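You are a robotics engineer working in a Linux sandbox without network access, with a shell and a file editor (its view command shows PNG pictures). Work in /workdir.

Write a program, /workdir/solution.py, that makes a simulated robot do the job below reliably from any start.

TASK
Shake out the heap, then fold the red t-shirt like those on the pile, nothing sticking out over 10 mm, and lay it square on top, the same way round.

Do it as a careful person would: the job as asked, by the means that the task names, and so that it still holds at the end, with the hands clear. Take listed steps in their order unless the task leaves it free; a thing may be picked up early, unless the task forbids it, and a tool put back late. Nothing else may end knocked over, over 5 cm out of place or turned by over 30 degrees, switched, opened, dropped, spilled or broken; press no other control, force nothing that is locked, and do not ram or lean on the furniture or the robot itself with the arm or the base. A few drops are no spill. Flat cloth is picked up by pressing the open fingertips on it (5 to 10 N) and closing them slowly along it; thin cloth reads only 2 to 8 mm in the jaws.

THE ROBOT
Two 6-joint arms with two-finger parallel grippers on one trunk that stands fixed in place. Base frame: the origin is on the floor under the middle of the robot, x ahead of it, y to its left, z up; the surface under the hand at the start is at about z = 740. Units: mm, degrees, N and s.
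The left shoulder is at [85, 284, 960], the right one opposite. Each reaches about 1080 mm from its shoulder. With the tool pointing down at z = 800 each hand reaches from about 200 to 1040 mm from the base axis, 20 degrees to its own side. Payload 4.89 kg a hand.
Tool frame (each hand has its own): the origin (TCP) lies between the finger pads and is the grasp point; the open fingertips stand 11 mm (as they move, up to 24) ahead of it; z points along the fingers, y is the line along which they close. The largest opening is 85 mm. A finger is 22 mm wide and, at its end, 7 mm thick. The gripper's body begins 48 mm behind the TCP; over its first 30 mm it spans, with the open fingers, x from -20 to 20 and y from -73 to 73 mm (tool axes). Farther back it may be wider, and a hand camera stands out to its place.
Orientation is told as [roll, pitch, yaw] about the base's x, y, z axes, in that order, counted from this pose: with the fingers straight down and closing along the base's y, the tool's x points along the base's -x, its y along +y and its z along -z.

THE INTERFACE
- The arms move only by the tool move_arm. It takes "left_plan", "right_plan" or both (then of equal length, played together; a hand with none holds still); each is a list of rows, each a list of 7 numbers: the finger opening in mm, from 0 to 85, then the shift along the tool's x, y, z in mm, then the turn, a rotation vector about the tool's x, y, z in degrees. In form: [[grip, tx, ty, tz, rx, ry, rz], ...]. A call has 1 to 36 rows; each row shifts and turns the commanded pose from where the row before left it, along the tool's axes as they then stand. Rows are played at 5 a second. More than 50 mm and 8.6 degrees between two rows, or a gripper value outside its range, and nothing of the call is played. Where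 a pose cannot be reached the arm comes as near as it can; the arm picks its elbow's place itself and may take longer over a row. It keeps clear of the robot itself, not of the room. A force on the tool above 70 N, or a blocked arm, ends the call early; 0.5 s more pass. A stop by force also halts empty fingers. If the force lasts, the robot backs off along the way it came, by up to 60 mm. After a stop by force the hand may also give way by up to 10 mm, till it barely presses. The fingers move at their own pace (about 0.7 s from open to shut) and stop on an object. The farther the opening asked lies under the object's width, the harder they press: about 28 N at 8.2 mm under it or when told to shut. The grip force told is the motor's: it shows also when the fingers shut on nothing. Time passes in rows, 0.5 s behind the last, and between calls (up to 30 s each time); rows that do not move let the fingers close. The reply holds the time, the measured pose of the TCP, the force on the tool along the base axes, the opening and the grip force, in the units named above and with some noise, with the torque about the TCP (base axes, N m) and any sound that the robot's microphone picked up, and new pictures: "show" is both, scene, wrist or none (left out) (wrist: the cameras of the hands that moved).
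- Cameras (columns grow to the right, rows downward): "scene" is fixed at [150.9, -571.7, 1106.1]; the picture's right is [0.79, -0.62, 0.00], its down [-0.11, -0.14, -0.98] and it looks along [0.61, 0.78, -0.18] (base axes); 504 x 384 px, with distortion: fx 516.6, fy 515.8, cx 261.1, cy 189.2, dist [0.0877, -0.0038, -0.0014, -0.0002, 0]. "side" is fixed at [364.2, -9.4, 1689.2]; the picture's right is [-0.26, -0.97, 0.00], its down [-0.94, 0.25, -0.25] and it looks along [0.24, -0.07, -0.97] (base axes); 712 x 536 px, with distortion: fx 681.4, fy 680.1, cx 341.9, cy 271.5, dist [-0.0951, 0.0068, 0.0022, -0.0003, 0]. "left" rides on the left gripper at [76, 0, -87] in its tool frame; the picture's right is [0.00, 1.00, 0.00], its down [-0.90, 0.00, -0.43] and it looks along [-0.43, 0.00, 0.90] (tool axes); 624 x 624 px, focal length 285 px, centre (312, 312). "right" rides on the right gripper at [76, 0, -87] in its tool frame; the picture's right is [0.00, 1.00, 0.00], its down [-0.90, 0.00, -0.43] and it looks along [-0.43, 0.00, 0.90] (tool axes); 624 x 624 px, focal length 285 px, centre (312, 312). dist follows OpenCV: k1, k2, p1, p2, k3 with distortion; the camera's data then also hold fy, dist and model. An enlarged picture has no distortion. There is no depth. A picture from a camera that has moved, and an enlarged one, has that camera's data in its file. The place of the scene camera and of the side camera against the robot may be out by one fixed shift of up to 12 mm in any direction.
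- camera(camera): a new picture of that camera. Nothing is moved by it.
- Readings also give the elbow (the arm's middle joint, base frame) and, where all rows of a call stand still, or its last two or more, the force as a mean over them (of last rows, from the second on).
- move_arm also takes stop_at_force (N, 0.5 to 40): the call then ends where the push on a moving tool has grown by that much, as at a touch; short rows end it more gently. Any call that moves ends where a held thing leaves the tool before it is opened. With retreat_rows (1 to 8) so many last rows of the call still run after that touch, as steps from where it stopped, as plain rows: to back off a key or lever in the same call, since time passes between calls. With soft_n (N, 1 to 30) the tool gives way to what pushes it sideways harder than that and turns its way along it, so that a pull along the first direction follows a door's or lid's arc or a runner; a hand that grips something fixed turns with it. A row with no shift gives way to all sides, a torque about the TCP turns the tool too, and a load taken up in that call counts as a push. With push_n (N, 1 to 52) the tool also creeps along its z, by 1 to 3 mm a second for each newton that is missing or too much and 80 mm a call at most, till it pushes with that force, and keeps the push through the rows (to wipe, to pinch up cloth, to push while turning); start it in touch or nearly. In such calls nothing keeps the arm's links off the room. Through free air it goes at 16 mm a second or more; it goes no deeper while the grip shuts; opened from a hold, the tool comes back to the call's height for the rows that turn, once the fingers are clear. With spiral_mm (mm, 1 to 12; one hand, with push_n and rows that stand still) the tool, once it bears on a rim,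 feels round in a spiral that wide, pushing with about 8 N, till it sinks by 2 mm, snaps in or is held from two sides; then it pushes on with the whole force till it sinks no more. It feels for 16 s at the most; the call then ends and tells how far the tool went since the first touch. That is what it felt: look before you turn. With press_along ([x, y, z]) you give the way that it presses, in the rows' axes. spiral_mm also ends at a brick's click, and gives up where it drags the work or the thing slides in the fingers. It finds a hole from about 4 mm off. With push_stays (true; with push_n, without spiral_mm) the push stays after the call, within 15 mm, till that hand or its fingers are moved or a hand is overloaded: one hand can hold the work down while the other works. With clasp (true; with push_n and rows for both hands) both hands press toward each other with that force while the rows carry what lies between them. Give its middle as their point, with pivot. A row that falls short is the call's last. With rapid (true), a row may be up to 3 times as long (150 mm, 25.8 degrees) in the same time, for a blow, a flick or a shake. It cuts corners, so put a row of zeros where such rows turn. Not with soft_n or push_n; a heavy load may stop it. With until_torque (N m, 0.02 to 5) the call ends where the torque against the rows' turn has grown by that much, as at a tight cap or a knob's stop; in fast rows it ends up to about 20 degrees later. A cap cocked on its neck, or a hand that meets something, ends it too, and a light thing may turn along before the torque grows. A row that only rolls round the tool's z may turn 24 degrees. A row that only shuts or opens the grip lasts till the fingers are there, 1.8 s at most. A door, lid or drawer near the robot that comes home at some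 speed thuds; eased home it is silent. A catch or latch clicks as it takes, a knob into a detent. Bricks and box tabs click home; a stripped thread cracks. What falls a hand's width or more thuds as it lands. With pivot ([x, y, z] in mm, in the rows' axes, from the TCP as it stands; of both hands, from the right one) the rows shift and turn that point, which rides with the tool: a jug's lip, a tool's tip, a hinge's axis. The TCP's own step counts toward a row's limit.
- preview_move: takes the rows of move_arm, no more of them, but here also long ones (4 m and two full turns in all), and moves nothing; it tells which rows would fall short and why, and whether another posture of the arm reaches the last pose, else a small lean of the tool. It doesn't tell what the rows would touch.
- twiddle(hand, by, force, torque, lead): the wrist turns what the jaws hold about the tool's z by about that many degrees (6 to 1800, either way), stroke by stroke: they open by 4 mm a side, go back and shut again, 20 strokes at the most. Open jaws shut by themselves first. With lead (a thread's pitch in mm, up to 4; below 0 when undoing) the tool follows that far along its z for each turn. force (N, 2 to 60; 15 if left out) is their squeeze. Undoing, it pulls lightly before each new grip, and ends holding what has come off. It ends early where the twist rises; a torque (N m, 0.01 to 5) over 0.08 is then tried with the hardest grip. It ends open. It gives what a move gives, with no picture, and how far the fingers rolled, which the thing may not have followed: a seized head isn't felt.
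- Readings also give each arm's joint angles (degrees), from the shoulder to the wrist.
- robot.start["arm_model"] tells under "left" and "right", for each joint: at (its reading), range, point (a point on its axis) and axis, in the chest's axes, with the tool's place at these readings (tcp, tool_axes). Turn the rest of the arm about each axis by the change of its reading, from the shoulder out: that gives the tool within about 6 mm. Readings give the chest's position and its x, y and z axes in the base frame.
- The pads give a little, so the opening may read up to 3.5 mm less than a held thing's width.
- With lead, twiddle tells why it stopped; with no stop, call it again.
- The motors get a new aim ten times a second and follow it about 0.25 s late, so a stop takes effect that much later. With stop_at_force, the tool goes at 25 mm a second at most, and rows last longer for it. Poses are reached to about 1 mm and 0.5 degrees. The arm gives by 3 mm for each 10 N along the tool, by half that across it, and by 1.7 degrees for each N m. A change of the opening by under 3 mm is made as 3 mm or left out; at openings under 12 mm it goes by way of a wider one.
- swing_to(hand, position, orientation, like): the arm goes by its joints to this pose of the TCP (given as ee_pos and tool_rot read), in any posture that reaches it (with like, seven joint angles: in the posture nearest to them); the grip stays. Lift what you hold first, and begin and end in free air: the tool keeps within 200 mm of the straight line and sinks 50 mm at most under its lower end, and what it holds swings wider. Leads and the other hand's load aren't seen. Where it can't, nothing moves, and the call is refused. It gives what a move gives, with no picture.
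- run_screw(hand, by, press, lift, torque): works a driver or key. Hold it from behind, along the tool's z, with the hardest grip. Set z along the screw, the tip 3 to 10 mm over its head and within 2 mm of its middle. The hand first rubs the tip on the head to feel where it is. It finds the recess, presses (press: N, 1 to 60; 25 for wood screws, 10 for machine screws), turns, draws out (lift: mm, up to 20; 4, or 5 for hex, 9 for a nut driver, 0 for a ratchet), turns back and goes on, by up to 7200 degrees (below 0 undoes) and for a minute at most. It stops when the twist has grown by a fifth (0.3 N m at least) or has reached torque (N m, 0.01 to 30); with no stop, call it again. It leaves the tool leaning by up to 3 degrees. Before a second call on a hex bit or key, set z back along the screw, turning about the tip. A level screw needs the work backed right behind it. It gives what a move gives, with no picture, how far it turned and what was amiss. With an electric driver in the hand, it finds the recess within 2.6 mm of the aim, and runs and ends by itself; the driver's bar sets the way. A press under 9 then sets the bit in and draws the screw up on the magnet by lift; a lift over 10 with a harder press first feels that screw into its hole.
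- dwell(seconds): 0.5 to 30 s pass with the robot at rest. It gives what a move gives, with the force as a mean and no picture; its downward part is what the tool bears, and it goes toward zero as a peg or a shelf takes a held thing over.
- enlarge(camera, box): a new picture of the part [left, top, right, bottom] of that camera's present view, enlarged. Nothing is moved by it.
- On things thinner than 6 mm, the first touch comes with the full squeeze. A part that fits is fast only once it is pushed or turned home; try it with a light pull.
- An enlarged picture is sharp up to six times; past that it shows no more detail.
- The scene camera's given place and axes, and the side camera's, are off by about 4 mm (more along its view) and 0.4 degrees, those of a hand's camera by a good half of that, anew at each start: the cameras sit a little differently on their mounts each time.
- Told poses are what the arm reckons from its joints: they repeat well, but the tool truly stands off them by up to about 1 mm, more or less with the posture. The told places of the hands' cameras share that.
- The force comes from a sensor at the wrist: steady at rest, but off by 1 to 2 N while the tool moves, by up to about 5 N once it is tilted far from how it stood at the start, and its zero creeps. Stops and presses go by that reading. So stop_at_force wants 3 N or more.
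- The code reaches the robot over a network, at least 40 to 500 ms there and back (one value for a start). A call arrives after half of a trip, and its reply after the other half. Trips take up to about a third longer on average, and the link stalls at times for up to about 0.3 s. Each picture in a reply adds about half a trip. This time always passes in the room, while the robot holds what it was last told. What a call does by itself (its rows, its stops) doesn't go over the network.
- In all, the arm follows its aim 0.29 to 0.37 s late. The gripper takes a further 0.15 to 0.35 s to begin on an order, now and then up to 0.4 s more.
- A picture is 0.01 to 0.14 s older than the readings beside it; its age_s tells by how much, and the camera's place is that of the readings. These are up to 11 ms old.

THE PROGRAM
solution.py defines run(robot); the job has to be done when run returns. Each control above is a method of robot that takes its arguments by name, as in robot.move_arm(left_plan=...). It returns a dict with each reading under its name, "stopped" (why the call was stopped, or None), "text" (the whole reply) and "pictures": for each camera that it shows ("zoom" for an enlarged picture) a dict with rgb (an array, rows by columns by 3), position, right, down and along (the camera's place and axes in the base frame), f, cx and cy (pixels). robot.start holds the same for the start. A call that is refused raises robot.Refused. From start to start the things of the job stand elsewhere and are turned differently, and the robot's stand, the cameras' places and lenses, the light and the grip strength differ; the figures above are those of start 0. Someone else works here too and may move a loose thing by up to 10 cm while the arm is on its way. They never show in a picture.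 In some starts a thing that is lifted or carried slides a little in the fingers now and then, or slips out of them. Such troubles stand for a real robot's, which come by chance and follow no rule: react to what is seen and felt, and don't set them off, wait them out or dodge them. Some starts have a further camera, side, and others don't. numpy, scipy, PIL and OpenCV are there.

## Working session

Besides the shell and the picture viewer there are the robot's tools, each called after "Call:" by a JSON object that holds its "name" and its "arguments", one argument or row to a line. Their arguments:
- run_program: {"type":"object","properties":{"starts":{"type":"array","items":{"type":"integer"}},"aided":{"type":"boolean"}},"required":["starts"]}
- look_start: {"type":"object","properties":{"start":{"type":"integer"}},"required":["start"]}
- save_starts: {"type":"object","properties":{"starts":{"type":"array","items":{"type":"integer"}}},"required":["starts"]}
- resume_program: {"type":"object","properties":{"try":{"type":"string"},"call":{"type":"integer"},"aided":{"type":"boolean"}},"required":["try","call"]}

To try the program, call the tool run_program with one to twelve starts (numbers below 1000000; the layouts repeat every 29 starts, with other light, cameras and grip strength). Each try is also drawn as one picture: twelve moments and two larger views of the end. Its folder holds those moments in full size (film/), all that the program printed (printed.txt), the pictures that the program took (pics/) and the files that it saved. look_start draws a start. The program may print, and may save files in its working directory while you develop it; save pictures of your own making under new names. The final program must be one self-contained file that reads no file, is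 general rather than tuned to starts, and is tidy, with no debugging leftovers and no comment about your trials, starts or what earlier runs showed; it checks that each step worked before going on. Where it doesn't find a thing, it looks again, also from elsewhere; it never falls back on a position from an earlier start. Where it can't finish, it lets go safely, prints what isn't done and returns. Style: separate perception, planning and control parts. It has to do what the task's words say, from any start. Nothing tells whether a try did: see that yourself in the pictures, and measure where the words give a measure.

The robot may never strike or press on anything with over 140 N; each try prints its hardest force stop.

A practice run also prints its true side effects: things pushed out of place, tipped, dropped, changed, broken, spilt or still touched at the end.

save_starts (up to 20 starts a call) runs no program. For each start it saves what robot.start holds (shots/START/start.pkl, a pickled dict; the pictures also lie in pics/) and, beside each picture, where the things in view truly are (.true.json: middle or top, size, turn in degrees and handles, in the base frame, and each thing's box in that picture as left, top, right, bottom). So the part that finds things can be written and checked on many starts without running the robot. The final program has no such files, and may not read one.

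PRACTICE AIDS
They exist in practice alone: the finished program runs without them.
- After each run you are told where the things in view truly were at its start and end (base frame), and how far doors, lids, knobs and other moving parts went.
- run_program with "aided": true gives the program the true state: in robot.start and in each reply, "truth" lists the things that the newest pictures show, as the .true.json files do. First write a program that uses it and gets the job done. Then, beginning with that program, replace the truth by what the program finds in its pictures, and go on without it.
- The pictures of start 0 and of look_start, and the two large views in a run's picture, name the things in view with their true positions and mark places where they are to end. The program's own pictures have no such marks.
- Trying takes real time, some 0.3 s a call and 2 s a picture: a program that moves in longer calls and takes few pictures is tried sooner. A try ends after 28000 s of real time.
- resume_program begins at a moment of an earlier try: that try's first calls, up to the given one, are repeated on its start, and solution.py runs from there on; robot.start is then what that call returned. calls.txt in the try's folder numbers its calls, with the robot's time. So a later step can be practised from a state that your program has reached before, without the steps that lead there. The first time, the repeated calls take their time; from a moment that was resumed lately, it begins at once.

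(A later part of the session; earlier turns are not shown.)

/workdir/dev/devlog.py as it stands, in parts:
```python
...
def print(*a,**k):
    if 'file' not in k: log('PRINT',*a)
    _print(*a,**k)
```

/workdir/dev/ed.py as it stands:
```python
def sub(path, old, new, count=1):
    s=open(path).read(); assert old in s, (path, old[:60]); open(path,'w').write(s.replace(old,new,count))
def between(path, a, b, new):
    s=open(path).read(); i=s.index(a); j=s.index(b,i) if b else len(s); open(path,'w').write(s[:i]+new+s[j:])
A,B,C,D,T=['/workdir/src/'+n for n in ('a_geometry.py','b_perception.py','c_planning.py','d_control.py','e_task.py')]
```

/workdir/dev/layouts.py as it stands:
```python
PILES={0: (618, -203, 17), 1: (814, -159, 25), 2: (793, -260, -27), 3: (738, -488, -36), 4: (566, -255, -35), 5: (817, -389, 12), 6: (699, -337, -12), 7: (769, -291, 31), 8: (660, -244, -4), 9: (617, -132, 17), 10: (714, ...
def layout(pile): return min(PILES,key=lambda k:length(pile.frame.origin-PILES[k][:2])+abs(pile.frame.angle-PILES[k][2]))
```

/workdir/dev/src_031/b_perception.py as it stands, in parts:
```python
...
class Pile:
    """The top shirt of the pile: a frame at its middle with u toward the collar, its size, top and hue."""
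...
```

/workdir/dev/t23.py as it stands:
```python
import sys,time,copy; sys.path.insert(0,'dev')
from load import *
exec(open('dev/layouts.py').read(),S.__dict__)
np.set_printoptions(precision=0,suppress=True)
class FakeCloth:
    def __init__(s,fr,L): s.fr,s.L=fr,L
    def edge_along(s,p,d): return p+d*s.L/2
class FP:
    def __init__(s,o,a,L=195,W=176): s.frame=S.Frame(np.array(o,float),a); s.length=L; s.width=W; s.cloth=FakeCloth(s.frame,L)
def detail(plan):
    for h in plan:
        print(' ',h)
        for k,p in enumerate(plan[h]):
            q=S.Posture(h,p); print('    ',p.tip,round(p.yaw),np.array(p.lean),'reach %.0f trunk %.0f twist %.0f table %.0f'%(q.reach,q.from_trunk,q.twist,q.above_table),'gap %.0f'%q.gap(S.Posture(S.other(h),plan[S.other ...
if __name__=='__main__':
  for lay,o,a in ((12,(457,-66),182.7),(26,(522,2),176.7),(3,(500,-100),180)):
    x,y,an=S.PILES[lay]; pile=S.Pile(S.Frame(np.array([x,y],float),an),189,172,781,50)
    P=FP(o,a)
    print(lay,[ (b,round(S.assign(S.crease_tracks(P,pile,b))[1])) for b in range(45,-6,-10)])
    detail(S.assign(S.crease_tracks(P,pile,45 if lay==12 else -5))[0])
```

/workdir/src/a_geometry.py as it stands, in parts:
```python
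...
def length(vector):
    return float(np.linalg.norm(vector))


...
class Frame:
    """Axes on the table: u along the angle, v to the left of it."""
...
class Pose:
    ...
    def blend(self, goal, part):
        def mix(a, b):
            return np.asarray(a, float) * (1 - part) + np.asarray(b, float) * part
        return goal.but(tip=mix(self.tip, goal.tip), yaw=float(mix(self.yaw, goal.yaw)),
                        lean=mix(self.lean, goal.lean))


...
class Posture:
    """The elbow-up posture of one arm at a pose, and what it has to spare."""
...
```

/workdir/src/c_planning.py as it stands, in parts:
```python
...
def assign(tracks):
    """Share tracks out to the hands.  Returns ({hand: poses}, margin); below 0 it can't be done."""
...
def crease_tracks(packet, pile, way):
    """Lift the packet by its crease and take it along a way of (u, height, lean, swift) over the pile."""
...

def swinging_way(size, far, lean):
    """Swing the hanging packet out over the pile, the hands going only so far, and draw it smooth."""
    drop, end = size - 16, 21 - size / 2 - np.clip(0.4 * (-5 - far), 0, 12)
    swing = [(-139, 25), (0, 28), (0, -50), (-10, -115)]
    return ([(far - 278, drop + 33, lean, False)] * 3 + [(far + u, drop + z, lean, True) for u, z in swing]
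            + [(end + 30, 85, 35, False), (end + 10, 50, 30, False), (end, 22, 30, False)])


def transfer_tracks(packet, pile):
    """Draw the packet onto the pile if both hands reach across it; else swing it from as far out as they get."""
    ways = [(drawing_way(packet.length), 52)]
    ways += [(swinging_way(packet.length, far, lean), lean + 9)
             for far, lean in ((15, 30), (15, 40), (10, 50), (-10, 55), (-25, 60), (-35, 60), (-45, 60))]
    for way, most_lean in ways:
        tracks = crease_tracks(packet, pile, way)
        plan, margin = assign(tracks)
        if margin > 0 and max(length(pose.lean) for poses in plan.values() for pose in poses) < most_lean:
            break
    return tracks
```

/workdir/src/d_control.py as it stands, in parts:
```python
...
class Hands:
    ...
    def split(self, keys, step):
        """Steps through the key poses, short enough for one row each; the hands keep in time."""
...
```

```bash
cd /workdir && cat > dev/t29.py <<'EOF'
exec(open('dev/t23.py').read().split("if __name__")[0])
def elbow(h,p):
    r=S.Posture(h,p).reach; span=817-r; return np.degrees(np.arccos(np.clip((span**2-425**2-392**2)/(2*425*392),-1,1)))
def show(name,lay,far,lean):
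    x,y,an=S.PILES[lay]; pile=S.Pile(S.Frame(np.array([x,y],float),an),189,172,781,50)
    plan,m=S.assign(S.crease_tracks(FP((500,y+300),182),pile,S.swinging_way(195,far,lean)))
    for h in ('left','right'):
        v=plan[h][6:11]; fine=[a.blend(b,t) for a,b in zip(v,v[1:]) for t in (0,0.5)]+[v[-1]]
        print(name,h,'reach',[int(S.Posture(h,p).reach) for p in v],'elbow steps',np.diff([elbow(h,p) for p in fine]).round(),[int(S.length(p.lean)) for p in v])
show('029 0.9',26,-30,40); show('030',26,-30,50); show('113 1.1',26,15,30); show('102 1.2',15,15,30); show('115 1.0',28,15,30); show('92 0.8',5,15,40); show('89 1.1',2,15,30); show('lay3',3,-25,60)
EOF
python3 dev/t29.py; grep "move" runs/030_start84/log.txt runs/031_start84/log.txt -h | cut -c1-40 | sed -n '6,8p;16,19p'; tail -9 runs/030_start84/calls.txt;  tail -9 runs/031_start84/calls.txt
```

```text
029 0.9 left reach [329, 199, 63, 77, 91] elbow steps [-12. -13. -16. -20.   3.   2.   3.   2.] [40, 40, 40, 40, 40]
029 0.9 right reach [474, 426, 341, 362, 378] elbow steps [-3. -5. -6. -8.  2.  2.  1.  1.] [40, 40, 40, 40, 40]
030 left reach [362, 229, 92, 100, 111] elbow steps [-12. -13. -15. -18.   2.   1.   2.   1.] [50, 50, 50, 50, 50]
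030 right reach [494, 448, 365, 380, 389] elbow steps [-3. -4. -6. -7.  2.  1.  1.  1.] [50, 50, 50, 50, 50]
113 1.1 left reach [247, 118, 12, 12, 17] elbow steps [-13. -16. -16. -26.   1.  -1.   2.   1.] [30, 30, 38, 34, 30]
113 1.1 right reach [434, 371, 277, 302, 322] elbow steps [-4. -6. -8. -9.  3.  2.  2.  2.] [30, 30, 30, 30, 30]
102 1.2 left reach [271, 141, 12, 22, 40] elbow steps [-13. -15. -18. -30.   4.   3.   5.   4.] [30, 30, 32, 30, 30]
102 1.2 right reach [418, 370, 288, 313, 333] elbow steps [-3. -5. -7. -8.  3.  2.  2.  2.] [30, 30, 30, 30, 30]
115 1.0 left reach [140, 76, 12, 12, 22] elbow steps [ -8. -11. -11. -19.   1.  -1.   4.   3.] [30, 30, 34, 31, 30]
115 1.0 right reach [531, 426, 297, 324, 347] elbow steps [ -7.  -9. -10. -11.   3.   2.   2.   2.] [30, 30, 30, 30, 30]
92 0.8 left reach [32, 12, 12, 12, 12] elbow steps [-4. -9.  4. -4.  1. -1.  1. -0.] [40, 40, 47, 45, 43]
92 0.8 right reach [481, 379, 254, 274, 292] elbow steps [ -7.  -9. -11. -12.   2.   2.   2.   1.] [40, 40, 40, 40, 40]
89 1.1 left reach [282, 157, 24, 41, 59] elbow steps [-12. -14. -18. -27.   5.   3.   4.   3.] [30, 30, 30, 30, 30]
89 1.1 right reach [440, 376, 281, 305, 326] elbow steps [-5. -6. -8. -9.  3.  2.  2.  2.] [30, 30, 30, 30, 30]
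lay3 left reach [275, 145, 12, 14, 21] elbow steps [-13. -15. -19. -31.   2.   0.   3.   2.] [60, 60, 60, 60, 60]
lay3 right reach [575, 572, 465, 472, 473] elbow steps [ 2. -2. -8. -9.  1.  0.  0. -0.] [44, 60, 60, 60, 60]
  move 19 t 176.3 real 32 l [568, -86, 9
  move 4 rapid t 178.4 real 18 l [812, -
  move 4 t 180.2 real 19 l [767, -206, 7
  move 1 t 174.3 real 13 l [616, 61, 746
  move 19 t 178.9 real 37 l [566, -85, 9
  move 4 rapid t 180.8 real 17 l [804, -
  move 5 t 182.9 real 27 l [764, -203, 8
63 176.4 s camera
64 176.6 s enlarge
65 178.4 s move_arm
66 178.5 s enlarge
67 180.2 s move_arm
68 182.5 s move_arm
69 186.9 s move_arm
70 188.3 s camera
71 188.5 s enlarge
64 179.0 s camera
65 179.2 s enlarge
66 180.8 s move_arm
67 181.1 s enlarge
68 182.9 s move_arm
69 185.2 s move_arm
70 189.6 s move_arm
71 191.0 s camera
72 191.2 s enlarge
```

```bash
cd /workdir && python3 - <<'EOF'
exec(open('/workdir/dev/ed.py').read())
between(C,'def swinging_way','def transfer_tracks','''def swinging_way(size, far, lean):
    """Swing the hanging packet out over the pile, the hands going only so far, and draw it smooth.

    The wrists do part of the swing, as the elbow of a stretched arm would be too slow.
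    """
    drop, end = size - 16, 21 - size / 2 - np.clip(0.4 * (-5 - far), 0, 12)
    swing = [(-140, 27, lean - 20), (0, 28, lean), (0, -50, lean), (-10, -115, lean)]
    return ([(far - 280, drop + 35, lean - 40, False)] * 3 + [(far + u, drop + z, tilt, True) for u, z, tilt in swing]
            + [(end + 30, 85, 35, False), (end + 10, 50, 30, False), (end, 22, 30, False)])


''')
sub(C,"((15, 30), (15, 40), (10, 50), (-10, 55), (-25, 60), (-35, 60), (-45, 60))","((15, 50), (-10, 55), (-25, 60), (-45, 60))")
sub(C,"lean + 9)","lean + 4)")
EOF
sed -i '/^show(.029/d' dev/t29.py; cat >> dev/t29.py <<'EOF'
for l in (2,15,26,28,5): show(l,l,15,50)
show(3,3,-25,60); show(3,3,-20,63)
EOF
python3 dev/t29.py
```

```text
2 left reach [184, 157, 88, 97, 108] elbow steps [ -2.  -4.  -7. -11.   2.   1.   2.   1.] [10, 30, 50, 50, 50]
2 right reach [358, 375, 338, 352, 361] elbow steps [ 2.  1. -2. -4.  1.  1.  1.  1.] [10, 30, 50, 50, 50]
15 left reach [173, 142, 71, 80, 91] elbow steps [ -3.  -5.  -8. -12.   2.   1.   2.   1.] [10, 30, 50, 50, 50]
15 right reach [345, 369, 341, 355, 363] elbow steps [ 2.  2. -2. -3.  1.  1.  1.  1.] [10, 30, 50, 50, 50]
26 left reach [149, 118, 47, 56, 66] elbow steps [ -3.  -5.  -9. -14.   2.   1.   2.   2.] [10, 30, 50, 50, 50]
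26 right reach [353, 370, 334, 347, 357] elbow steps [ 2.  1. -2. -4.  1.  1.  1.  1.] [10, 30, 50, 50, 50]
28 left reach [70, 76, 34, 43, 50] elbow steps [  2.   0.  -6. -11.   3.   2.   2.   1.] [10, 30, 50, 50, 50]
28 right reach [432, 426, 376, 391, 404] elbow steps [-0. -1. -3. -5.  2.  1.  1.  1.] [10, 30, 50, 50, 50]
5 left reach [13, 12, 12, 12, 12] elbow steps [ 1. -1.  4. -4.  1. -1.  1. -0.] [16, 33, 50, 49, 48]
5 right reach [354, 335, 288, 302, 314] elbow steps [-1. -2. -3. -5.  2.  1.  1.  1.] [10, 30, 50, 50, 50]
3 left reach [145, 101, 12, 14, 21] elbow steps [ -4.  -7. -13. -25.   2.   0.   3.   2.] [20, 40, 60, 60, 60]
3 right reach [499, 518, 465, 472, 473] elbow steps [ 2.  1. -3. -5.  1.  0.  0. -0.] [20, 40, 60, 60, 60]
3 left reach [155, 106, 10, 4, 16] elbow steps [ -5.  -8.  -8. -32.  -2.  -4.   9.   1.] [23, 43, 80, 80, 63]
3 right reach [511, 525, 464, 468, 467] elbow steps [ 2.  0. -3. -6.  1. -0.  0. -0.] [23, 43, 63, 63, 63]
```

```bash
cd /workdir; ls; ls src dev; wc -l src/*.py; cat src/a_geometry.py
```

```text
dev
pics
runs
shots
solution.py
src
start0
dev:
a.png
b.png
c.png
cam.py
chain.py
close.py
common.py
crop.py
devlog.py
e1.py
e10.py
e11.py
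e12.py
e13.py
e13_keep.py
e14.py
e15.py
e16.py
e17.py
e18.py
e2.py
e3.py
e4.py
e5.py
e6.py
e7.py
e8.py
e9.py
ed.py
fake.py
fin.py
layouts.py
lib.py
lib2.py
load.py
mk.sh
mont.py
orth.py
ov.py
ov_scene0.png
ov_scene1.png
ov_side0.png
ov_side1.png
p.py
pk.py
resume.py
see.sh
sleeve_track.txt
src_021
src_025
src_031
starts.py
sum.sh
t1.py
t10.py
t11.py
t12.py
t13.py
t14.py
t15.py
t16.py
t17.py
t18.py
t19.py
t2.py
t20.py
t21.py
t22.py
t23.py
t24.py
t25.py
t26.py
t27.py
t28.py
t29.py
t3.py
t4.py
t5.py
t6.py
t7.py
t8.py
t9.py

src:
a_geometry.py
b_perception.py
c_planning.py
d_control.py
e_task.py
  220 src/a_geometry.py
  512 src/b_perception.py
  405 src/c_planning.py
  179 src/d_control.py
  216 src/e_task.py
 1532 total
"""Shake out a crumpled t-shirt, fold it like those on the pile and lay it on top.

The shirt is shaken and spread until it lies flat on its face.  Its sides are folded in and its
hem is folded up.  Both hands then lift the packet by its crease and draw it onto the pile, which
turns it face up.  The hand cameras check every step; a step that went wrong is done again or the
shirt is shaken out anew.

Parts: geometry, arm model, perception, planning, control, task.  Units: mm, degrees, N.
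"""
import itertools
from contextlib import suppress
from dataclasses import dataclass, replace

import cv2
import numpy as np
from scipy import ndimage
from scipy.spatial import cKDTree
from scipy.spatial.transform import Rotation

# ======================================================================================
# Geometry
# ======================================================================================

HANDS = ("left", "right")
SIDE = {"left": 1, "right": -1}
UP = np.array([0.0, 0.0, 1.0])
TABLE = 740.0


def toward(angle):
    return np.array([np.cos(np.radians(angle)), np.sin(np.radians(angle))])


def heading(vector):
    return float(np.degrees(np.arctan2(vector[1], vector[0])))


def length(vector):
    return float(np.linalg.norm(vector))


def unit(vector):
    return np.asarray(vector, float) / max(length(vector), 1e-9)


def wrap(angle, period=360.0):
    return (angle + period / 2) % period - period / 2


def at(xy, z):
    return np.array([xy[0], xy[1], z], float)


def other(hand):
    return HANDS[1 - HANDS.index(hand)]


@dataclass(frozen=True)
class Frame:
    """Axes on the table: u along the angle, v to the left of it."""
    origin: np.ndarray
    angle: float

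    @property
    def u(self):
        return toward(self.angle)

    @property
    def v(self):
        return toward(self.angle + 90)

    def world(self, points):
        return self.origin + np.asarray(points, float) @ np.array([self.u, self.v])

    def local(self, points):
        return (np.asarray(points, float) - self.origin) @ np.array([self.u, self.v]).T


def trace(polygon, spacing, smooth=1.0):
    """Evenly spaced points round a polygon, anticlockwise, and their outward normals."""
    polygon = np.asarray(polygon, float)
    if cv2.contourArea(polygon.astype("f4"), True) < 0:
        polygon = polygon[::-1]
    closed = np.vstack([polygon, polygon[:1]])
    run = np.r_[0, np.cumsum(np.linalg.norm(np.diff(closed, axis=0), axis=1))]
    marks = np.linspace(0, run[-1], max(8, int(run[-1] / spacing)), endpoint=False)
    points = np.stack([np.interp(marks, run, closed[:, k]) for k in (0, 1)], axis=1)
    tangents = ndimage.gaussian_filter1d(points, smooth, axis=0, order=1, mode="wrap")
    tangents /= np.maximum(np.linalg.norm(tangents, axis=1, keepdims=True), 1e-9)
    return points, np.stack([tangents[:, 1], -tangents[:, 0]], axis=1)


def mirrored(half):
    return np.array(list(half) + [(u, -v) for u, v in reversed(half) if v], float)


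# The cut of the t-shirt: u runs from the tips of the collar to the hem, v across.
COLLAR, SHOULDER, SLEEVE, HEM = (0, 46), (22, 88), (104, 232), (388, 145)
PATTERN = mirrored([(11, 0), (8, 27), COLLAR, (12, 66), (36, 121), (46, 142), (80, 198), SLEEVE,
                    (177, 184), (166, 147), HEM])


def on_side(landmark, side):
    return np.array([landmark[0], side * landmark[1]], float)


# ======================================================================================
# Arm model
# ======================================================================================

POINTING_DOWN = np.diag([-1.0, 1.0, -1.0])
FINGERTIP = 24.0
ARM_BASE = {hand: np.array([60.0, 420.0 * SIDE[hand], 960.0]) for hand in HANDS}
UPPER_ARM, FOREARM, WRIST_OFFSET, WRIST_LINK, TOOL_LENGTH = 425.0, 392.0, 134.0, 100.0, 266.0


@dataclass(frozen=True)
class Pose:
    """A hand: place of its shut fingertips, turn about the vertical, lean of the wrist, opening.

    At yaw 0 the fingers close along y.  The lean is a level vector, in degrees, toward the wrist.
    A swift pose is gone to in a single beat.
    """
    tip: np.ndarray
    yaw: float = 0.0
    lean: np.ndarray = (0.0, 0.0)
    grip: float = 0.0
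    swift: bool = False

    def axes(self):
        tilt = cv2.Rodrigues(np.radians([-self.lean[1], self.lean[0], 0.0]))[0]
        turn = cv2.Rodrigues(np.radians([0.0, 0.0, self.yaw]))[0]
        return tilt @ turn @ POINTING_DOWN

    def tcp(self):
        return self.tip - FINGERTIP * self.axes()[:, 2]

    def but(self, **changes):
        return replace(self, **changes)

    def shifted(self, shift):
        return replace(self, tip=self.tip + shift)

    def blend(self, goal, part):
        def mix(a, b):
            return np.asarray(a, float) * (1 - part) + np.asarray(b, float) * part
        return goal.but(tip=mix(self.tip, goal.tip), yaw=float(mix(self.yaw, goal.yaw)),
                        lean=mix(self.lean, goal.lean))


def arm_heading(hand, wrist):
    ray = wrist[:2] - ARM_BASE[hand][:2]
    return heading(ray) + SIDE[hand] * np.degrees(np.arcsin(min(1.0, WRIST_OFFSET / length(ray))))


class Posture:
    """The elbow-up posture of one arm at a pose, and what it has to spare."""

    def __init__(self, hand, pose):
        axes, base, tip = pose.axes(), ARM_BASE[hand], pose.tip
        along = axes[:, 2]
        wrist = tip - TOOL_LENGTH * along
        bearing = arm_heading(hand, wrist)
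        ahead, left = at(toward(bearing), 0), at(toward(bearing + 90), 0)
        link = unit([along[1] * left[2] - along[2] * left[1], along[2] * left[0] - along[0] * left[2],
                     along[0] * left[1] - along[1] * left[0]])
        joint = wrist - WRIST_LINK * link
        out, up = (joint - base) @ ahead, joint[2] - base[2]
        span = np.hypot(out, up)
        cosine = (UPPER_ARM ** 2 + span ** 2 - FOREARM ** 2) / (2 * UPPER_ARM * span)
        rise = np.arctan2(up, out) + np.arccos(np.clip(cosine, -1, 1))
        elbow = base + UPPER_ARM * (np.cos(rise) * ahead + np.sin(rise) * UP)
        forearm_end = joint + 127 * SIDE[hand] * left
        knuckles = (22 + pose.grip / 3) * axes[:, 1]
        self.reach = UPPER_ARM + FOREARM - span
        self.from_trunk = min(length((wrist - base)[:2]) - 280, wrist[0] - 130, tip[0] - 215)
        self.twist = 175 - abs(pose.yaw - bearing)
        self.links = [(tip - 10 * along, tip - 72 * along, 16),
                      (tip - 85 * along - knuckles, tip - 85 * along + knuckles, 20),
                      (tip - 110 * along, wrist - 20 * along, 42),
                      (tip + axes @ [76, 0, -111], tip + axes @ [40, 0, -134], 28),
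                      (wrist, joint - 15 * link, 42), (joint, forearm_end, 42), (forearm_end, elbow, 42)]
        self.above_table = min(min(a[2], b[2]) - radius for a, b, radius in self.links[1:]) - TABLE

    def balls(self):
        parts = np.linspace(0, 1, 9)[:, None]
        return (np.vstack([a + parts * (b - a) for a, b, _ in self.links]),
                np.repeat([radius for _, _, radius in self.links], len(parts)))

    def gap(self, neighbour):
        (p, r), (q, s) = self.balls(), neighbour.balls()
        return float((np.linalg.norm(p[:, None] - q[None], axis=2) - r[:, None] - s[None]).min())


def within_reach(hand, pose, level_fingers=False, spare=12.0):
    """The same fingertip place, leaning just enough more for the arm to get there.

    With level_fingers the hand leans about the line of its jaws if that will do.
    """
    def slack(candidate):
        posture = Posture(hand, candidate)
        return min(posture.reach, posture.from_trunk) - spare

    if slack(pose) >= 0:
        return pose
    home = unit(ARM_BASE[hand][:2] - pose.tip[:2]) * (1 if Posture(hand, pose).reach < spare else -1)
    lean = np.asarray(pose.lean, float)
    goals = [58 * home, 80 * home]
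    if level_fingers:
        across = toward(pose.yaw)
        goals.insert(0, lean + across * (42 * np.sign(across @ home) - lean @ across))
    for goal in goals:
        limit = pose.but(lean=goal)
        if slack(limit) >= 0:
            low, high = 0.0, 1.0
            for _ in range(7):
                middle = (low + high) / 2
                low, high = (low, middle) if slack(pose.blend(limit, middle)) >= 0 else (middle, high)
            return pose.blend(limit, high)
    return limit
```

```bash
cd /workdir; cat src/b_perception.py
```

```text
# ======================================================================================
# Perception
# ======================================================================================

class Grid:
    """Cells over the table; rows run along x, columns along y."""

    def __init__(self, low, high, step):
        self.low, self.step = np.asarray(low, float), step
        axes = [np.arange(a, b, step) for a, b in zip(low, high)]
        self.xy = np.stack(np.meshgrid(*axes, indexing="ij"), axis=-1)

    def sample(self, values, points, outside=0.0):
        cells = (np.asarray(points, float) - self.low) / self.step
        return ndimage.map_coordinates(values.astype("f4"), np.moveaxis(cells, -1, 0), order=1, cval=outside)

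    def border(self, mask):
        contours = cv2.findContours(mask.astype("u1"), cv2.RETR_EXTERNAL, cv2.CHAIN_APPROX_NONE)[0]
        return self.low + self.step * max(contours, key=cv2.contourArea)[:, 0, ::-1]

    def fill(self, polygon):
        mask = np.zeros(self.xy.shape[:2], "u1")
        cells = (np.asarray(polygon) - self.low) / self.step
        return cv2.fillPoly(mask, [np.round(cells[:, ::-1]).astype("i4")], 1) > 0

    def depth(self, mask):
        """Distance to the edge of a mask: positive inside, negative outside."""
        inside = cv2.distanceTransform(mask.astype("u1"), cv2.DIST_L2, 5)
        outside = cv2.distanceTransform((~mask).astype("u1"), cv2.DIST_L2, 5)
        return self.step * np.clip(np.where(mask, inside - 0.5, 0.5 - outside), -1000, 1000)


WORKSPACE = Grid((160, -800), (1320, 760), 4.0)


class Photo:
    """A hand camera's picture, balanced so that the table is white."""

    def __init__(self, picture, neighbour=None, jaws_open=True):
        self.place = np.asarray(picture["position"], float)
        self.axes = np.array([picture[key] for key in ("right", "down", "along")], float)
        self.focal, self.centre = picture["f"], np.array([picture["cx"], picture["cy"]], float)
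        self.rgb = np.asarray(picture["rgb"], "f4")
        self.clear = np.zeros(self.rgb.shape[:2], "u1")
        self.clear[2:336, 2:-2] = self.clear[336:410, 2:135] = self.clear[336:410, 489:-2] = 1
        self.clear[336:470, 230:395] = jaws_open
        if neighbour is not None:
            self.clear[self.hidden_by(*neighbour.balls())] = 0
        self.rgb = self.rgb / self.table_colour()

    def hidden_by(self, centres, radii):
        rows, columns = self.clear.shape
        pixels = np.stack(np.meshgrid(np.arange(2, columns, 4), np.arange(2, rows, 4)), axis=-1)
        rays = np.dstack([(pixels - self.centre) / self.focal, np.ones(pixels.shape[:2])]) @ self.axes
        rays /= np.linalg.norm(rays, axis=-1, keepdims=True)
        tangents = np.sqrt(np.maximum(np.sum((centres - self.place) ** 2, axis=1) - (radii + 10) ** 2, 0))
        hidden = (rays @ (centres - self.place).T > tangents).any(axis=-1)
        return cv2.resize(hidden.astype("u1"), (columns, rows), interpolation=cv2.INTER_NEAREST) > 0

    def project(self, points):
        local = (points - self.place) @ self.axes.T
        return self.centre + self.focal * local[..., :2] / np.maximum(local[..., 2:], 1.0), local[..., 2]

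    def slant(self, points, z):
        """The tangent of the angle from the vertical under which the camera sees these places."""
        return np.linalg.norm(points - self.place[:2], axis=-1) / (self.place[2] - z)

    def rectify(self, grid, z):
        """The picture as if seen straight from above at height z, and where it is unhidden."""
        pixels = self.project(np.dstack([grid.xy, np.full(grid.xy.shape[:2], z)]))[0]
        pixels = np.clip(pixels, -10, 2000).astype("f4")
        return (cv2.remap(self.rgb, pixels, None, cv2.INTER_LINEAR, borderMode=cv2.BORDER_REPLICATE) + 0.01,
                cv2.remap(self.clear, pixels, None, cv2.INTER_NEAREST) > 0)

    def table_colour(self):
        colours = self.rgb[::3, ::3][self.clear[::3, ::3] > 0]
        pale = colours[colours.min(axis=1) > 0.72 * colours.max(axis=1)]
        if len(pale) < 200:
            return np.full(3, 200.0, "f4")
        brightness = pale.sum(axis=1)
        return np.median(pale[brightness >= np.median(brightness)], axis=0)


def is_red(rgb):
    red, green, blue = np.moveaxis(rgb, -1, 0)
    return (green < 0.76 * red) & (blue > 0.68 * green) & (blue < 0.8 * red) & (red > 0.2)


def blobs(mask, least):
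    """The connected parts of a mask that have at least so many cells."""
    count, labels, stats, _ = cv2.connectedComponentsWithStats(mask.astype("u1"))
    return [labels == k for k in range(1, count) if stats[k, cv2.CC_STAT_AREA] >= least]


def opened(mask, size):
    disc = cv2.getStructuringElement(cv2.MORPH_ELLIPSE, (size, size))
    return cv2.morphologyEx(mask.astype("u1"), cv2.MORPH_OPEN, disc) > 0


def grown(mask, size):
    return cv2.dilate(mask.astype("u1"), cv2.getStructuringElement(cv2.MORPH_ELLIPSE, (size, size))) > 0


def spot_shirt(photos):
    """The rough middle of the biggest bright red cloth in any of the photos, or None."""
    best, most = None, 0
    for photo in photos:
        rgb, seen = photo.rectify(WORKSPACE, TABLE + 10)
        for blob in blobs(opened(is_red(rgb) & seen, 3), 300):
            red, green, blue = np.median(rgb[blob], axis=0)
            if green < 0.63 * red and blue > 0.8 * green and red > 0.6 and blob.sum() > most:
                points = WORKSPACE.xy[blob]
                best, most = (points.min(axis=0) + points.max(axis=0)) / 2, blob.sum()
    return best


class Cloth:
    """The shirt seen from above: outline, print, and whether all of it was in view.

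    Each edge is taken mostly from the camera that looks straightest down on it.
    """

    def __init__(self, photos, middle, z):
        self.z, self.photos = z, photos
        self.grid = grid = Grid(middle - 380, middle + 380, 1.0)
        views = [photo.rectify(grid, z) for photo in photos]
        masks = [opened(is_red(rgb) & seen, 5) for rgb, seen in views]
        near = np.linalg.norm(grid.xy - middle, axis=-1) < 150
        body = max(blobs(np.any(masks, axis=0), 1), key=lambda blob: (blob & near).sum())
        sights = [np.clip(grid.depth(seen) / 15, 0, 1) for _, seen in views]
        weights = [sight * (np.exp(-(photo.slant(grid.xy, z) / 0.4) ** 2) + 0.01) for sight, photo in zip(sights, photos)]
        depths = [np.clip(grid.depth(ndimage.binary_fill_holes(mask & body) | ~seen & body), -25, 25)
                  for mask, (_, seen) in zip(masks, views)]
        depth = np.sum(np.multiply(weights, depths), axis=0) / (np.sum(weights, axis=0) + 1e-6)
        self.mask = ndimage.binary_fill_holes(max(blobs(ndimage.gaussian_filter(depth, 1.5) > 0.01, 1), key=np.sum))
        self.outline, self.normals = trace(grid.border(self.mask), 2.0, 2.5)
        self.outline = self.outline + 0.5 * self.normals
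        self.points = grid.xy[::3, ::3][self.mask[::3, ::3]]
        self.area = float(self.mask.sum())
        self.middle = (self.outline.min(axis=0) + self.outline.max(axis=0)) / 2
        self.whole = bool(grid.sample(np.sum(sights, axis=0), self.outline + 5 * self.normals).min() > 0.5)
        pale = np.any([seen & (rgb[..., 1] > 0.7) & ~is_red(rgb) for rgb, seen in views], axis=0)
        pale = opened(pale & (grid.depth(self.mask) > 5), 5)
        self.print = grid.xy[pale].mean(axis=0) if pale.sum() > 250 else None

    def farthest(self, direction):
        return self.outline[np.argmax(self.outline @ direction)]

    def edge_along(self, point, outward):
        """Where a ray from a point of the shirt leaves it."""
        ray = point + np.arange(0, 300.0)[:, None] * outward
        inside = np.nonzero(self.grid.sample(self.mask, ray) > 0.5)[0]
        if not len(inside):
            return np.array(point, float)
        gaps = np.nonzero(np.diff(inside) > 3)[0]
        return ray[inside[gaps[0]] if len(gaps) else inside[-1]]

    def half_width(self, frame, u, side):
        """How far the edge lies to one side of the frame's u axis."""
        return side * frame.local(self.edge_along(frame.world((u, 0)), side * frame.v))[1]

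    def end(self, frame, v):
        """How far along the frame's u axis the shirt reaches at some v, seen from the hem's half."""
        return frame.local(self.edge_along(frame.world((300, v)), frame.u))[0]


class Fit:
    """The pattern, from some u on, laid over a shirt so that as much of both outlines as possible agrees."""

    def __init__(self, cloth, beyond=-np.inf):
        points, normals = trace(PATTERN, 5.0)
        self.cloth, self.points, self.normals = cloth, points[points[:, 0] > beyond], normals[points[:, 0] > beyond]
        self.tree = cKDTree(np.hstack([cloth.outline, 18 * cloth.normals]))
        self.frame = max((self.refine(frame) for frame in self.guesses()), key=self.score)
        self.misfit = self.distances(self.frame)[0]

    def guesses(self):
        points, normals = self.cloth.outline[::3], self.cloth.normals[::3]
        low, cell, found = self.cloth.middle - 400, 8.0, []
        for angle in range(0, 360, 5):
            turn = Frame(np.zeros(2), angle)
            mine, theirs = np.nonzero(normals @ turn.world(self.normals).T > 0.95)
            cells = np.clip((points[mine] - turn.world(self.points)[theirs] - low) / cell, 0, 99).astype(int)
            votes = np.bincount(cells[:, 0] * 100 + cells[:, 1], minlength=10000).reshape(100, 100)
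            votes = cv2.GaussianBlur(votes.astype("f4"), (0, 0), 0.9)
            peak = np.unravel_index(votes.argmax(), votes.shape)
            found.append((votes.max(), Frame(low + cell * (np.array(peak) + 0.5), angle)))
        return [frame for _, frame in sorted(found, key=lambda item: -item[0])[:24]]

    def distances(self, frame):
        normals = Frame(np.zeros(2), frame.angle).world(self.normals)
        return self.tree.query(np.hstack([frame.world(self.points), 18 * normals]))

    def refine(self, frame):
        for scale in (20, 16, 12, 10, 10, 10, 10):
            distance, nearest = self.distances(frame)
            weight = 1 / (1 + (distance / scale) ** 2) ** 2
            points, normals = frame.world(self.points), self.cloth.normals[nearest]
            pivot = points.mean(axis=0)
            arms = (points - pivot) / 200
            rows = np.column_stack([normals, arms[:, 0] * normals[:, 1] - arms[:, 1] * normals[:, 0]])
            errors = np.sum((self.cloth.outline[nearest] - points) * normals, axis=1)
            step = np.linalg.solve((rows.T * weight) @ rows + 0.2 * np.eye(3), (rows.T * weight) @ errors)
            turn = np.degrees(step[2] / 200)
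            frame = Frame(Frame(pivot + step[:2], turn).world(frame.origin - pivot), wrap(frame.angle + turn))
        return frame

    def score(self, frame):
        agreeing = 5.0 * np.exp(-(self.distances(frame)[0] / 14) ** 2).sum()
        covered = grown(self.cloth.grid.fill(frame.world(PATTERN))[::3, ::3], 11)
        return agreeing - 9 * (self.cloth.mask[::3, ::3] & ~covered).sum() / 100

    def agreement(self, landmark, radius=60.0, tolerance=16.0):
        """The share of the pattern's edge round a landmark that the shirt's edge follows."""
        near = np.linalg.norm(self.points - landmark, axis=1) < radius
        return float(np.mean(self.misfit[near] < tolerance))

    def shows_yoke(self):
        """Whether the collar and the shoulders lie spread out; a wide open shirt needs less proof."""
        shoulders = sum(self.agreement(on_side((36, 121), side), 35) for side in (1, -1))
        if self.cloth.area > 72000:
            return self.agreement((10, 0), 85) > 0.78 and shoulders > 0.95
        return self.agreement((10, 0), 85, tolerance=9) > 0.88 and shoulders > 1.45

    def lies_flat(self):
        """Whether the body is spread out smooth; the sleeves may be turned in."""
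        parts = [((HEM[0], 0), 110, 0.8), ((10, 0), 85, 0.75)]
        parts += [(on_side(place, side), 70, 0.6) for side in (1, -1) for place in (HEM, (260, HEM[1]))]
        parts += [(on_side(SHOULDER, side), 30, 0.6) for side in (1, -1)]
        return all(self.agreement(place, radius) >= least for place, radius, least in parts)


def find_hem(cloth):
    """The corners of the hem, if the lower end of the shirt lies bare; else None."""
    fit = Fit(cloth, beyond=280)
    if np.mean(fit.misfit < 16) < 0.9 or min(fit.agreement(on_side((320, HEM[1]), side), 45) for side in (1, -1)) < 0.8:
        return None
    corners = []
    for side in (1, -1):
        expected = fit.frame.world(on_side(HEM, side))
        near = cloth.outline[np.linalg.norm(cloth.outline - expected, axis=1) < 45]
        if not len(near):
            return None
        corners.append(near[np.argmax(near @ (fit.frame.u + side * fit.frame.v))])
    return corners


def find_collar(cloth, angle):
    """A frame between the tips of the collar, u along the shirt at about this angle; None if they don't show."""
    turn = Frame(np.zeros(2), square_up(cloth.outline, cloth.normals, angle)[0].angle)
    local = turn.local(cloth.outline)

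    def tip(v):
        near = local[np.abs(local[:, 1] - v) < 22]
        if not len(near):
            return np.array([np.inf, v])
        return np.average(near, axis=0, weights=np.exp((near[:, 0].min() - near[:, 0]) / 1.5))

    first = tip(local[local[:, 0].argmin(), 1])
    second = min((tip(first[1] + 2 * COLLAR[1] * side) for side in (1, -1)), key=lambda point: point[0])
    return Frame(turn.world((first + second) / 2), turn.angle) if second[0] - first[0] < 16 else None


@dataclass(frozen=True)
class Pile:
    """The top shirt of the pile: a frame at its middle with u toward the collar, its size, top and hue."""
    frame: Frame
    length: float
    width: float
    top: float
    hue: float

    def corners(self):
        return self.frame.world(np.array([self.length, self.width]) / 2 * [(1, 1), (-1, 1), (-1, -1), (1, -1)])

    def distance(self, points):
        """How far these places lie outside the pile."""
        beyond = np.abs(self.frame.local(points)) - np.array([self.length, self.width]) / 2
        return np.linalg.norm(np.maximum(beyond, 0), axis=-1)

    def shows_beside(self, packet):
        """Whether a broad piece of the top shirt lies bare beside the packet on it."""
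        grid = packet.cloth.grid
        away = (np.abs(packet.frame.local(grid.xy)) - (packet.length / 2, packet.width / 2)).max(axis=-1) > 22
        views = [photo.rectify(grid, self.top) for photo in packet.cloth.photos]
        bare = np.all([hue_mask(rgb, self.hue) & seen for rgb, seen in views], axis=0)
        return opened(bare & away & (self.distance(grid.xy) < 110), 5).sum() > 250


class Packet:
    """The folded shirt: a frame at its middle with u toward the collar, and its size."""

    def __init__(self, cloth, angle):
        self.cloth = cloth
        self.frame, (self.length, self.width) = square_up(cloth.outline, cloth.normals, angle)
        self.outline = self.frame.local(cloth.outline)

    def sticking_out(self):
        """How far anything stands out from the three folded edges."""
        u, v = self.outline.T
        worst = 0.0
        for out, along, size in ((v, u, self.length), (-v, u, self.length), (-u, v, self.width)):
            edge = [out[np.abs(along - place) < 3].max() for place in np.linspace(-0.36, 0.36, 15) * size]
            worst = max(worst, out.max() - np.median(edge))
        return worst

    def collar_lead(self):
        """How far the collar stands ahead of the corners beside it, where the hem would show."""
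        u, v = self.outline.T
        return u[np.abs(v) < 60].max() - u[np.abs(v) > 68].max(initial=-self.length)

    def faults(self, pile):
        """What keeps it from being folded like the shirts on the pile."""
        checks = {
            "it isn't as long as those on the pile": -12 < self.length - pile.length < 26,
            "it isn't as wide as those on the pile": -14 < self.width - pile.width < 24,
            "it isn't square": self.cloth.area > 0.85 * self.length * self.width,
            "something sticks out at a side": self.sticking_out() < 10,
            "the hem sticks out beyond the shoulders": self.collar_lead() > 0,
        }
        return [fault for fault, fine in checks.items() if not fine]

    def misplacings(self, pile):
        """What keeps it from lying on the pile as the others do."""
        local = pile.frame.local(self.cloth.outline)
        half = np.array([pile.length, pile.width]) / 2
        edges = np.r_[local.max(axis=0) - half, local.min(axis=0) + half]
        checks = {
            "its front doesn't lie on top": self.cloth.print is not None,
            "it lies askew": abs(wrap(self.frame.angle - pile.frame.angle)) < 7,
            "it lies off the pile's edges": np.abs(edges).max() < 25 and not pile.shows_beside(self),
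        }
        return [fault for fault, fine in checks.items() if not fine]


def hue_mask(rgb, hue):
    hsv = cv2.cvtColor(rgb, cv2.COLOR_RGB2HSV)
    return (np.abs(wrap(hsv[..., 0] - hue)) < 11) & (hsv[..., 1] > 0.33) & (hsv[..., 2] > 0.25)


def spot_pile(photos):
    """Middle and hue of a one-coloured, squarish patch of a folded shirt's size on bare table."""
    best, most = None, 0.0
    for photo in photos:
        rgb, seen = photo.rectify(WORKSPACE, TABLE + 28)
        bare = rgb.min(axis=-1) > 0.8 * rgb.max(axis=-1)
        for hue in range(30, 340, 6):
            for blob in blobs(opened(hue_mask(rgb, hue) & seen, 3), 1200):
                middle, sides, _ = cv2.minAreaRect(WORKSPACE.border(blob).astype("f4"))
                ring = grown(blob, 15) & ~grown(blob, 7)
                filled = blob.sum() * WORKSPACE.step ** 2 / (sides[0] * sides[1])
                if min(sides) > 140 and max(sides) < 250 and filled > 0.8 and seen[grown(blob, 5)].all():
                    score = filled * (bare & seen)[ring].mean()
                    if score > max(most, 0.35):
                        colour = np.median(rgb[blob], axis=0).reshape(1, 1, 3)
                        best, most = (np.array(middle), cv2.cvtColor(colour, cv2.COLOR_RGB2HSV)[0, 0, 0]), score
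    return best


def square_up(outline, normals, angle):
    """The angle near the given one that makes most of an outline parallel to the axes."""
    for _ in range(4):
        off = wrap(np.degrees(np.arctan2(normals[:, 1], normals[:, 0])) - angle, 90)
        angle += np.average(off, weights=np.exp(-(off / 12) ** 2) + 1e-6)
    local = Frame(np.zeros(2), angle).local(outline)
    low, high = local.min(axis=0), local.max(axis=0)
    return Frame(Frame(np.zeros(2), angle).world((low + high) / 2), angle), high - low


def find_pile(photos):
    """Measure the pile in photos from two places; None if it isn't wholly seen in two."""
    spotted = spot_pile(photos)
    if spotted is None:
        return None
    middle, hue = spotted
    grid = Grid(middle - 190, middle + 190, 1.5)

    def silhouette(photo, z):
        rgb, seen = photo.rectify(grid, z)
        parts = blobs(opened(hue_mask(rgb, hue), 5), 8000)
        mask = ndimage.binary_fill_holes(max(parts, key=np.sum)) if parts else None
        return (mask, rgb) if parts and seen[grown(mask, 7)].all() else None

    photos = [photo for photo in photos if silhouette(photo, TABLE + 28)]
    if len(photos) < 2:
        return None
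    heights = TABLE + np.array([16.0, 40.0])
    centres = np.array([[grid.xy[(silhouette(photo, z) or silhouette(photo, TABLE + 28))[0]].mean(axis=0)
                         for photo in photos] for z in heights])
    centres -= centres.mean(axis=1, keepdims=True)
    drift = centres[1] - centres[0]
    level = heights[0] - (heights[1] - heights[0]) * np.sum(centres[0] * drift) / (np.sum(drift ** 2) + 1e-6)
    level = float(np.clip(level, TABLE + 10, TABLE + 70))
    views = [view for view in (silhouette(photo, level) for photo in photos) if view]
    if not views:
        return None
    mask = np.mean([grid.depth(mask) for mask, _ in views], axis=0) > 0
    outline, normals = trace(grid.border(mask), 2.0, 4.0)
    shade = np.log(np.mean([rgb.sum(axis=-1) for _, rgb in views], axis=0))
    start = cv2.minAreaRect(outline.astype("f4"))[2]
    frame, size = max((square_up(outline, normals, start + turn) for turn in (0, 90, 180, 270)),
                      key=lambda box: collar_evidence(grid, mask, shade, *box))
    return Pile(Frame(frame.origin, wrap(frame.angle)), size[0], size[1], level + 12, hue)


def collar_evidence(grid, mask, shade, frame, size):
    """How much the +u end of a folded shirt looks like its collar: a dark rib and sloping shoulders."""
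    end = size[0] / 2
    sweep = np.radians(np.linspace(-65, 65, 15))

    def arc(depth):
        return grid.sample(shade, frame.world(np.stack([end - depth * np.cos(sweep), 0.95 * depth * np.sin(sweep)], 1)))

    rib = max(np.mean(arc(depth + 16) - arc(depth)) for depth in range(46, 66, 3))
    depth = grid.depth(mask)
    tips = grid.sample(depth, frame.world([(end, -46), (end, 46)])).mean()
    between = grid.sample(depth, frame.world([(end, -70), (end, 0), (end, 70)])).mean()
    return 50 * rib + tips - between


def bare_table(photos, start):
    """The cells of the workspace that any photo shows as bare table round a place."""
    free = np.zeros(WORKSPACE.xy.shape[:2], bool)
    distance = np.linalg.norm(WORKSPACE.xy - start, axis=-1)
    for photo in photos:
        rgb, seen = photo.rectify(WORKSPACE, TABLE)
        smooth = cv2.GaussianBlur(np.log(rgb), (0, 0), 0.8)
        slope = np.hypot(cv2.Sobel(smooth, -1, 1, 0), cv2.Sobel(smooth, -1, 0, 1)).max(axis=-1) / 8
        tint = np.abs(smooth - smooth.mean(axis=-1, keepdims=True)).max(axis=-1)
        plain = opened(seen & (tint < 0.055) & (slope < 0.022) & (smooth.mean(axis=-1) > -0.6), 7)
        for blob in blobs(plain, 1200):
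            if distance[blob].min() < 260:
                free |= grown(blob, 3)
    return free


def under_shirt(photos, shirt):
    """The cells of the workspace that the shirt at a place hides or shades in any photo."""
    hidden = np.zeros(WORKSPACE.xy.shape[:2], bool)
    distance = np.linalg.norm(WORKSPACE.xy - shirt, axis=-1)
    for photo in photos:
        rgb, seen = photo.rectify(WORKSPACE, TABLE)
        for blob in blobs(is_red(rgb) & seen, 200):
            if distance[blob].min() < 80:
                hidden |= grown(ndimage.binary_fill_holes(blob), 13)
    return hidden


def occupied(photos):
    """The cells of the workspace where every photo shows something that is neither table nor shirt."""
    votes = []
    for photo in photos:
        rgb, seen = photo.rectify(WORKSPACE, TABLE)
        strange = (rgb.min(axis=-1) < 0.7 * rgb.max(axis=-1)) | (rgb.max(axis=-1) < 0.35)
        votes.append(seen & strange & ~grown(is_red(rgb), 7))
    return opened(np.all(votes, axis=0), 3)


class Room:
    """How far each place on the table is from other things and from the table's edges."""

    def __init__(self, free):
        self.free = free = ~np.any([np.zeros_like(free)] + blobs(~free, 16), axis=0)
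        front = np.percentile(WORKSPACE.xy[free][:, 0], 0.3)
        self.table = WORKSPACE.depth(free)
        self.air = WORKSPACE.depth(free | (WORKSPACE.xy[..., 0] < front + 16))

    def updated(self, photos, shirt):
        return Room((self.free | bare_table(photos, shirt)) & ~occupied(photos))

    def on_table(self, points):
        return WORKSPACE.sample(self.table, np.atleast_2d(points), -100.0)

    def over_table(self, points):
        return WORKSPACE.sample(self.air, np.maximum(points, WORKSPACE.low), -100.0)

    def roomiest(self):
        """The middle of a wide free stretch that both hands reach."""
        worth = np.minimum(self.table, 200) - 0.4 * np.linalg.norm(WORKSPACE.xy - (580, 0), axis=-1)
        return WORKSPACE.xy[np.unravel_index(worth.argmax(), worth.shape)]


def find_cuffs(cloth):
    """Frames at the ends of sleeves that stick out of the shirt, u outward, the clearest first."""
    shape = np.array([(-14, -43), (-8, -43), (-2, -42)] + [(0, v) for v in range(-38, 39, 4)]
                     + [(-2, 42), (-8, 43), (-14, 43)], float)
    steps = np.r_[0, np.cumsum(np.linalg.norm(np.diff(shape, axis=0), axis=1))]
    outline, found = cloth.outline, []
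    model = (shape - shape.mean(axis=0)) @ [1, 1j]
    for index, scale in itertools.product(range(len(outline)), (0.92, 1.0, 1.06)):
        points = outline[np.round(index + scale * (steps - steps[-1] / 2) / 2).astype(int) % len(outline)]
        seen = (points - points.mean(axis=0)) @ [1, 1j]
        turn = np.vdot(model, seen)
        error = np.abs(seen - scale * model * turn / abs(turn))
        found.append((np.mean(error ** 4) ** 0.25, Frame(outline[index], np.degrees(np.angle(turn)))))
    cuffs = []
    for error, frame in sorted(found, key=lambda item: item[0]):
        if error < 2.9 and all(length(frame.origin - cuff.origin) > 60 for cuff in cuffs):
            cuffs.append(frame)
    return cuffs


def has_moved(cloth, photo, point):
    """Whether a close view of a place shows the shirt's edge elsewhere than it was."""
    grid = Grid(point - 45, point + 45, 1.5)
    rgb, seen = photo.rectify(grid, cloth.z)
    depth = cloth.grid.sample(cloth.grid.depth(cloth.mask), grid.xy, -50.0)
    red = opened(is_red(rgb), 3)
    bare = ~ndimage.binary_fill_holes(red)
    return np.sum(seen & (red & (depth < -11) | bare & (depth > 11))) * grid.step ** 2 > 300
```

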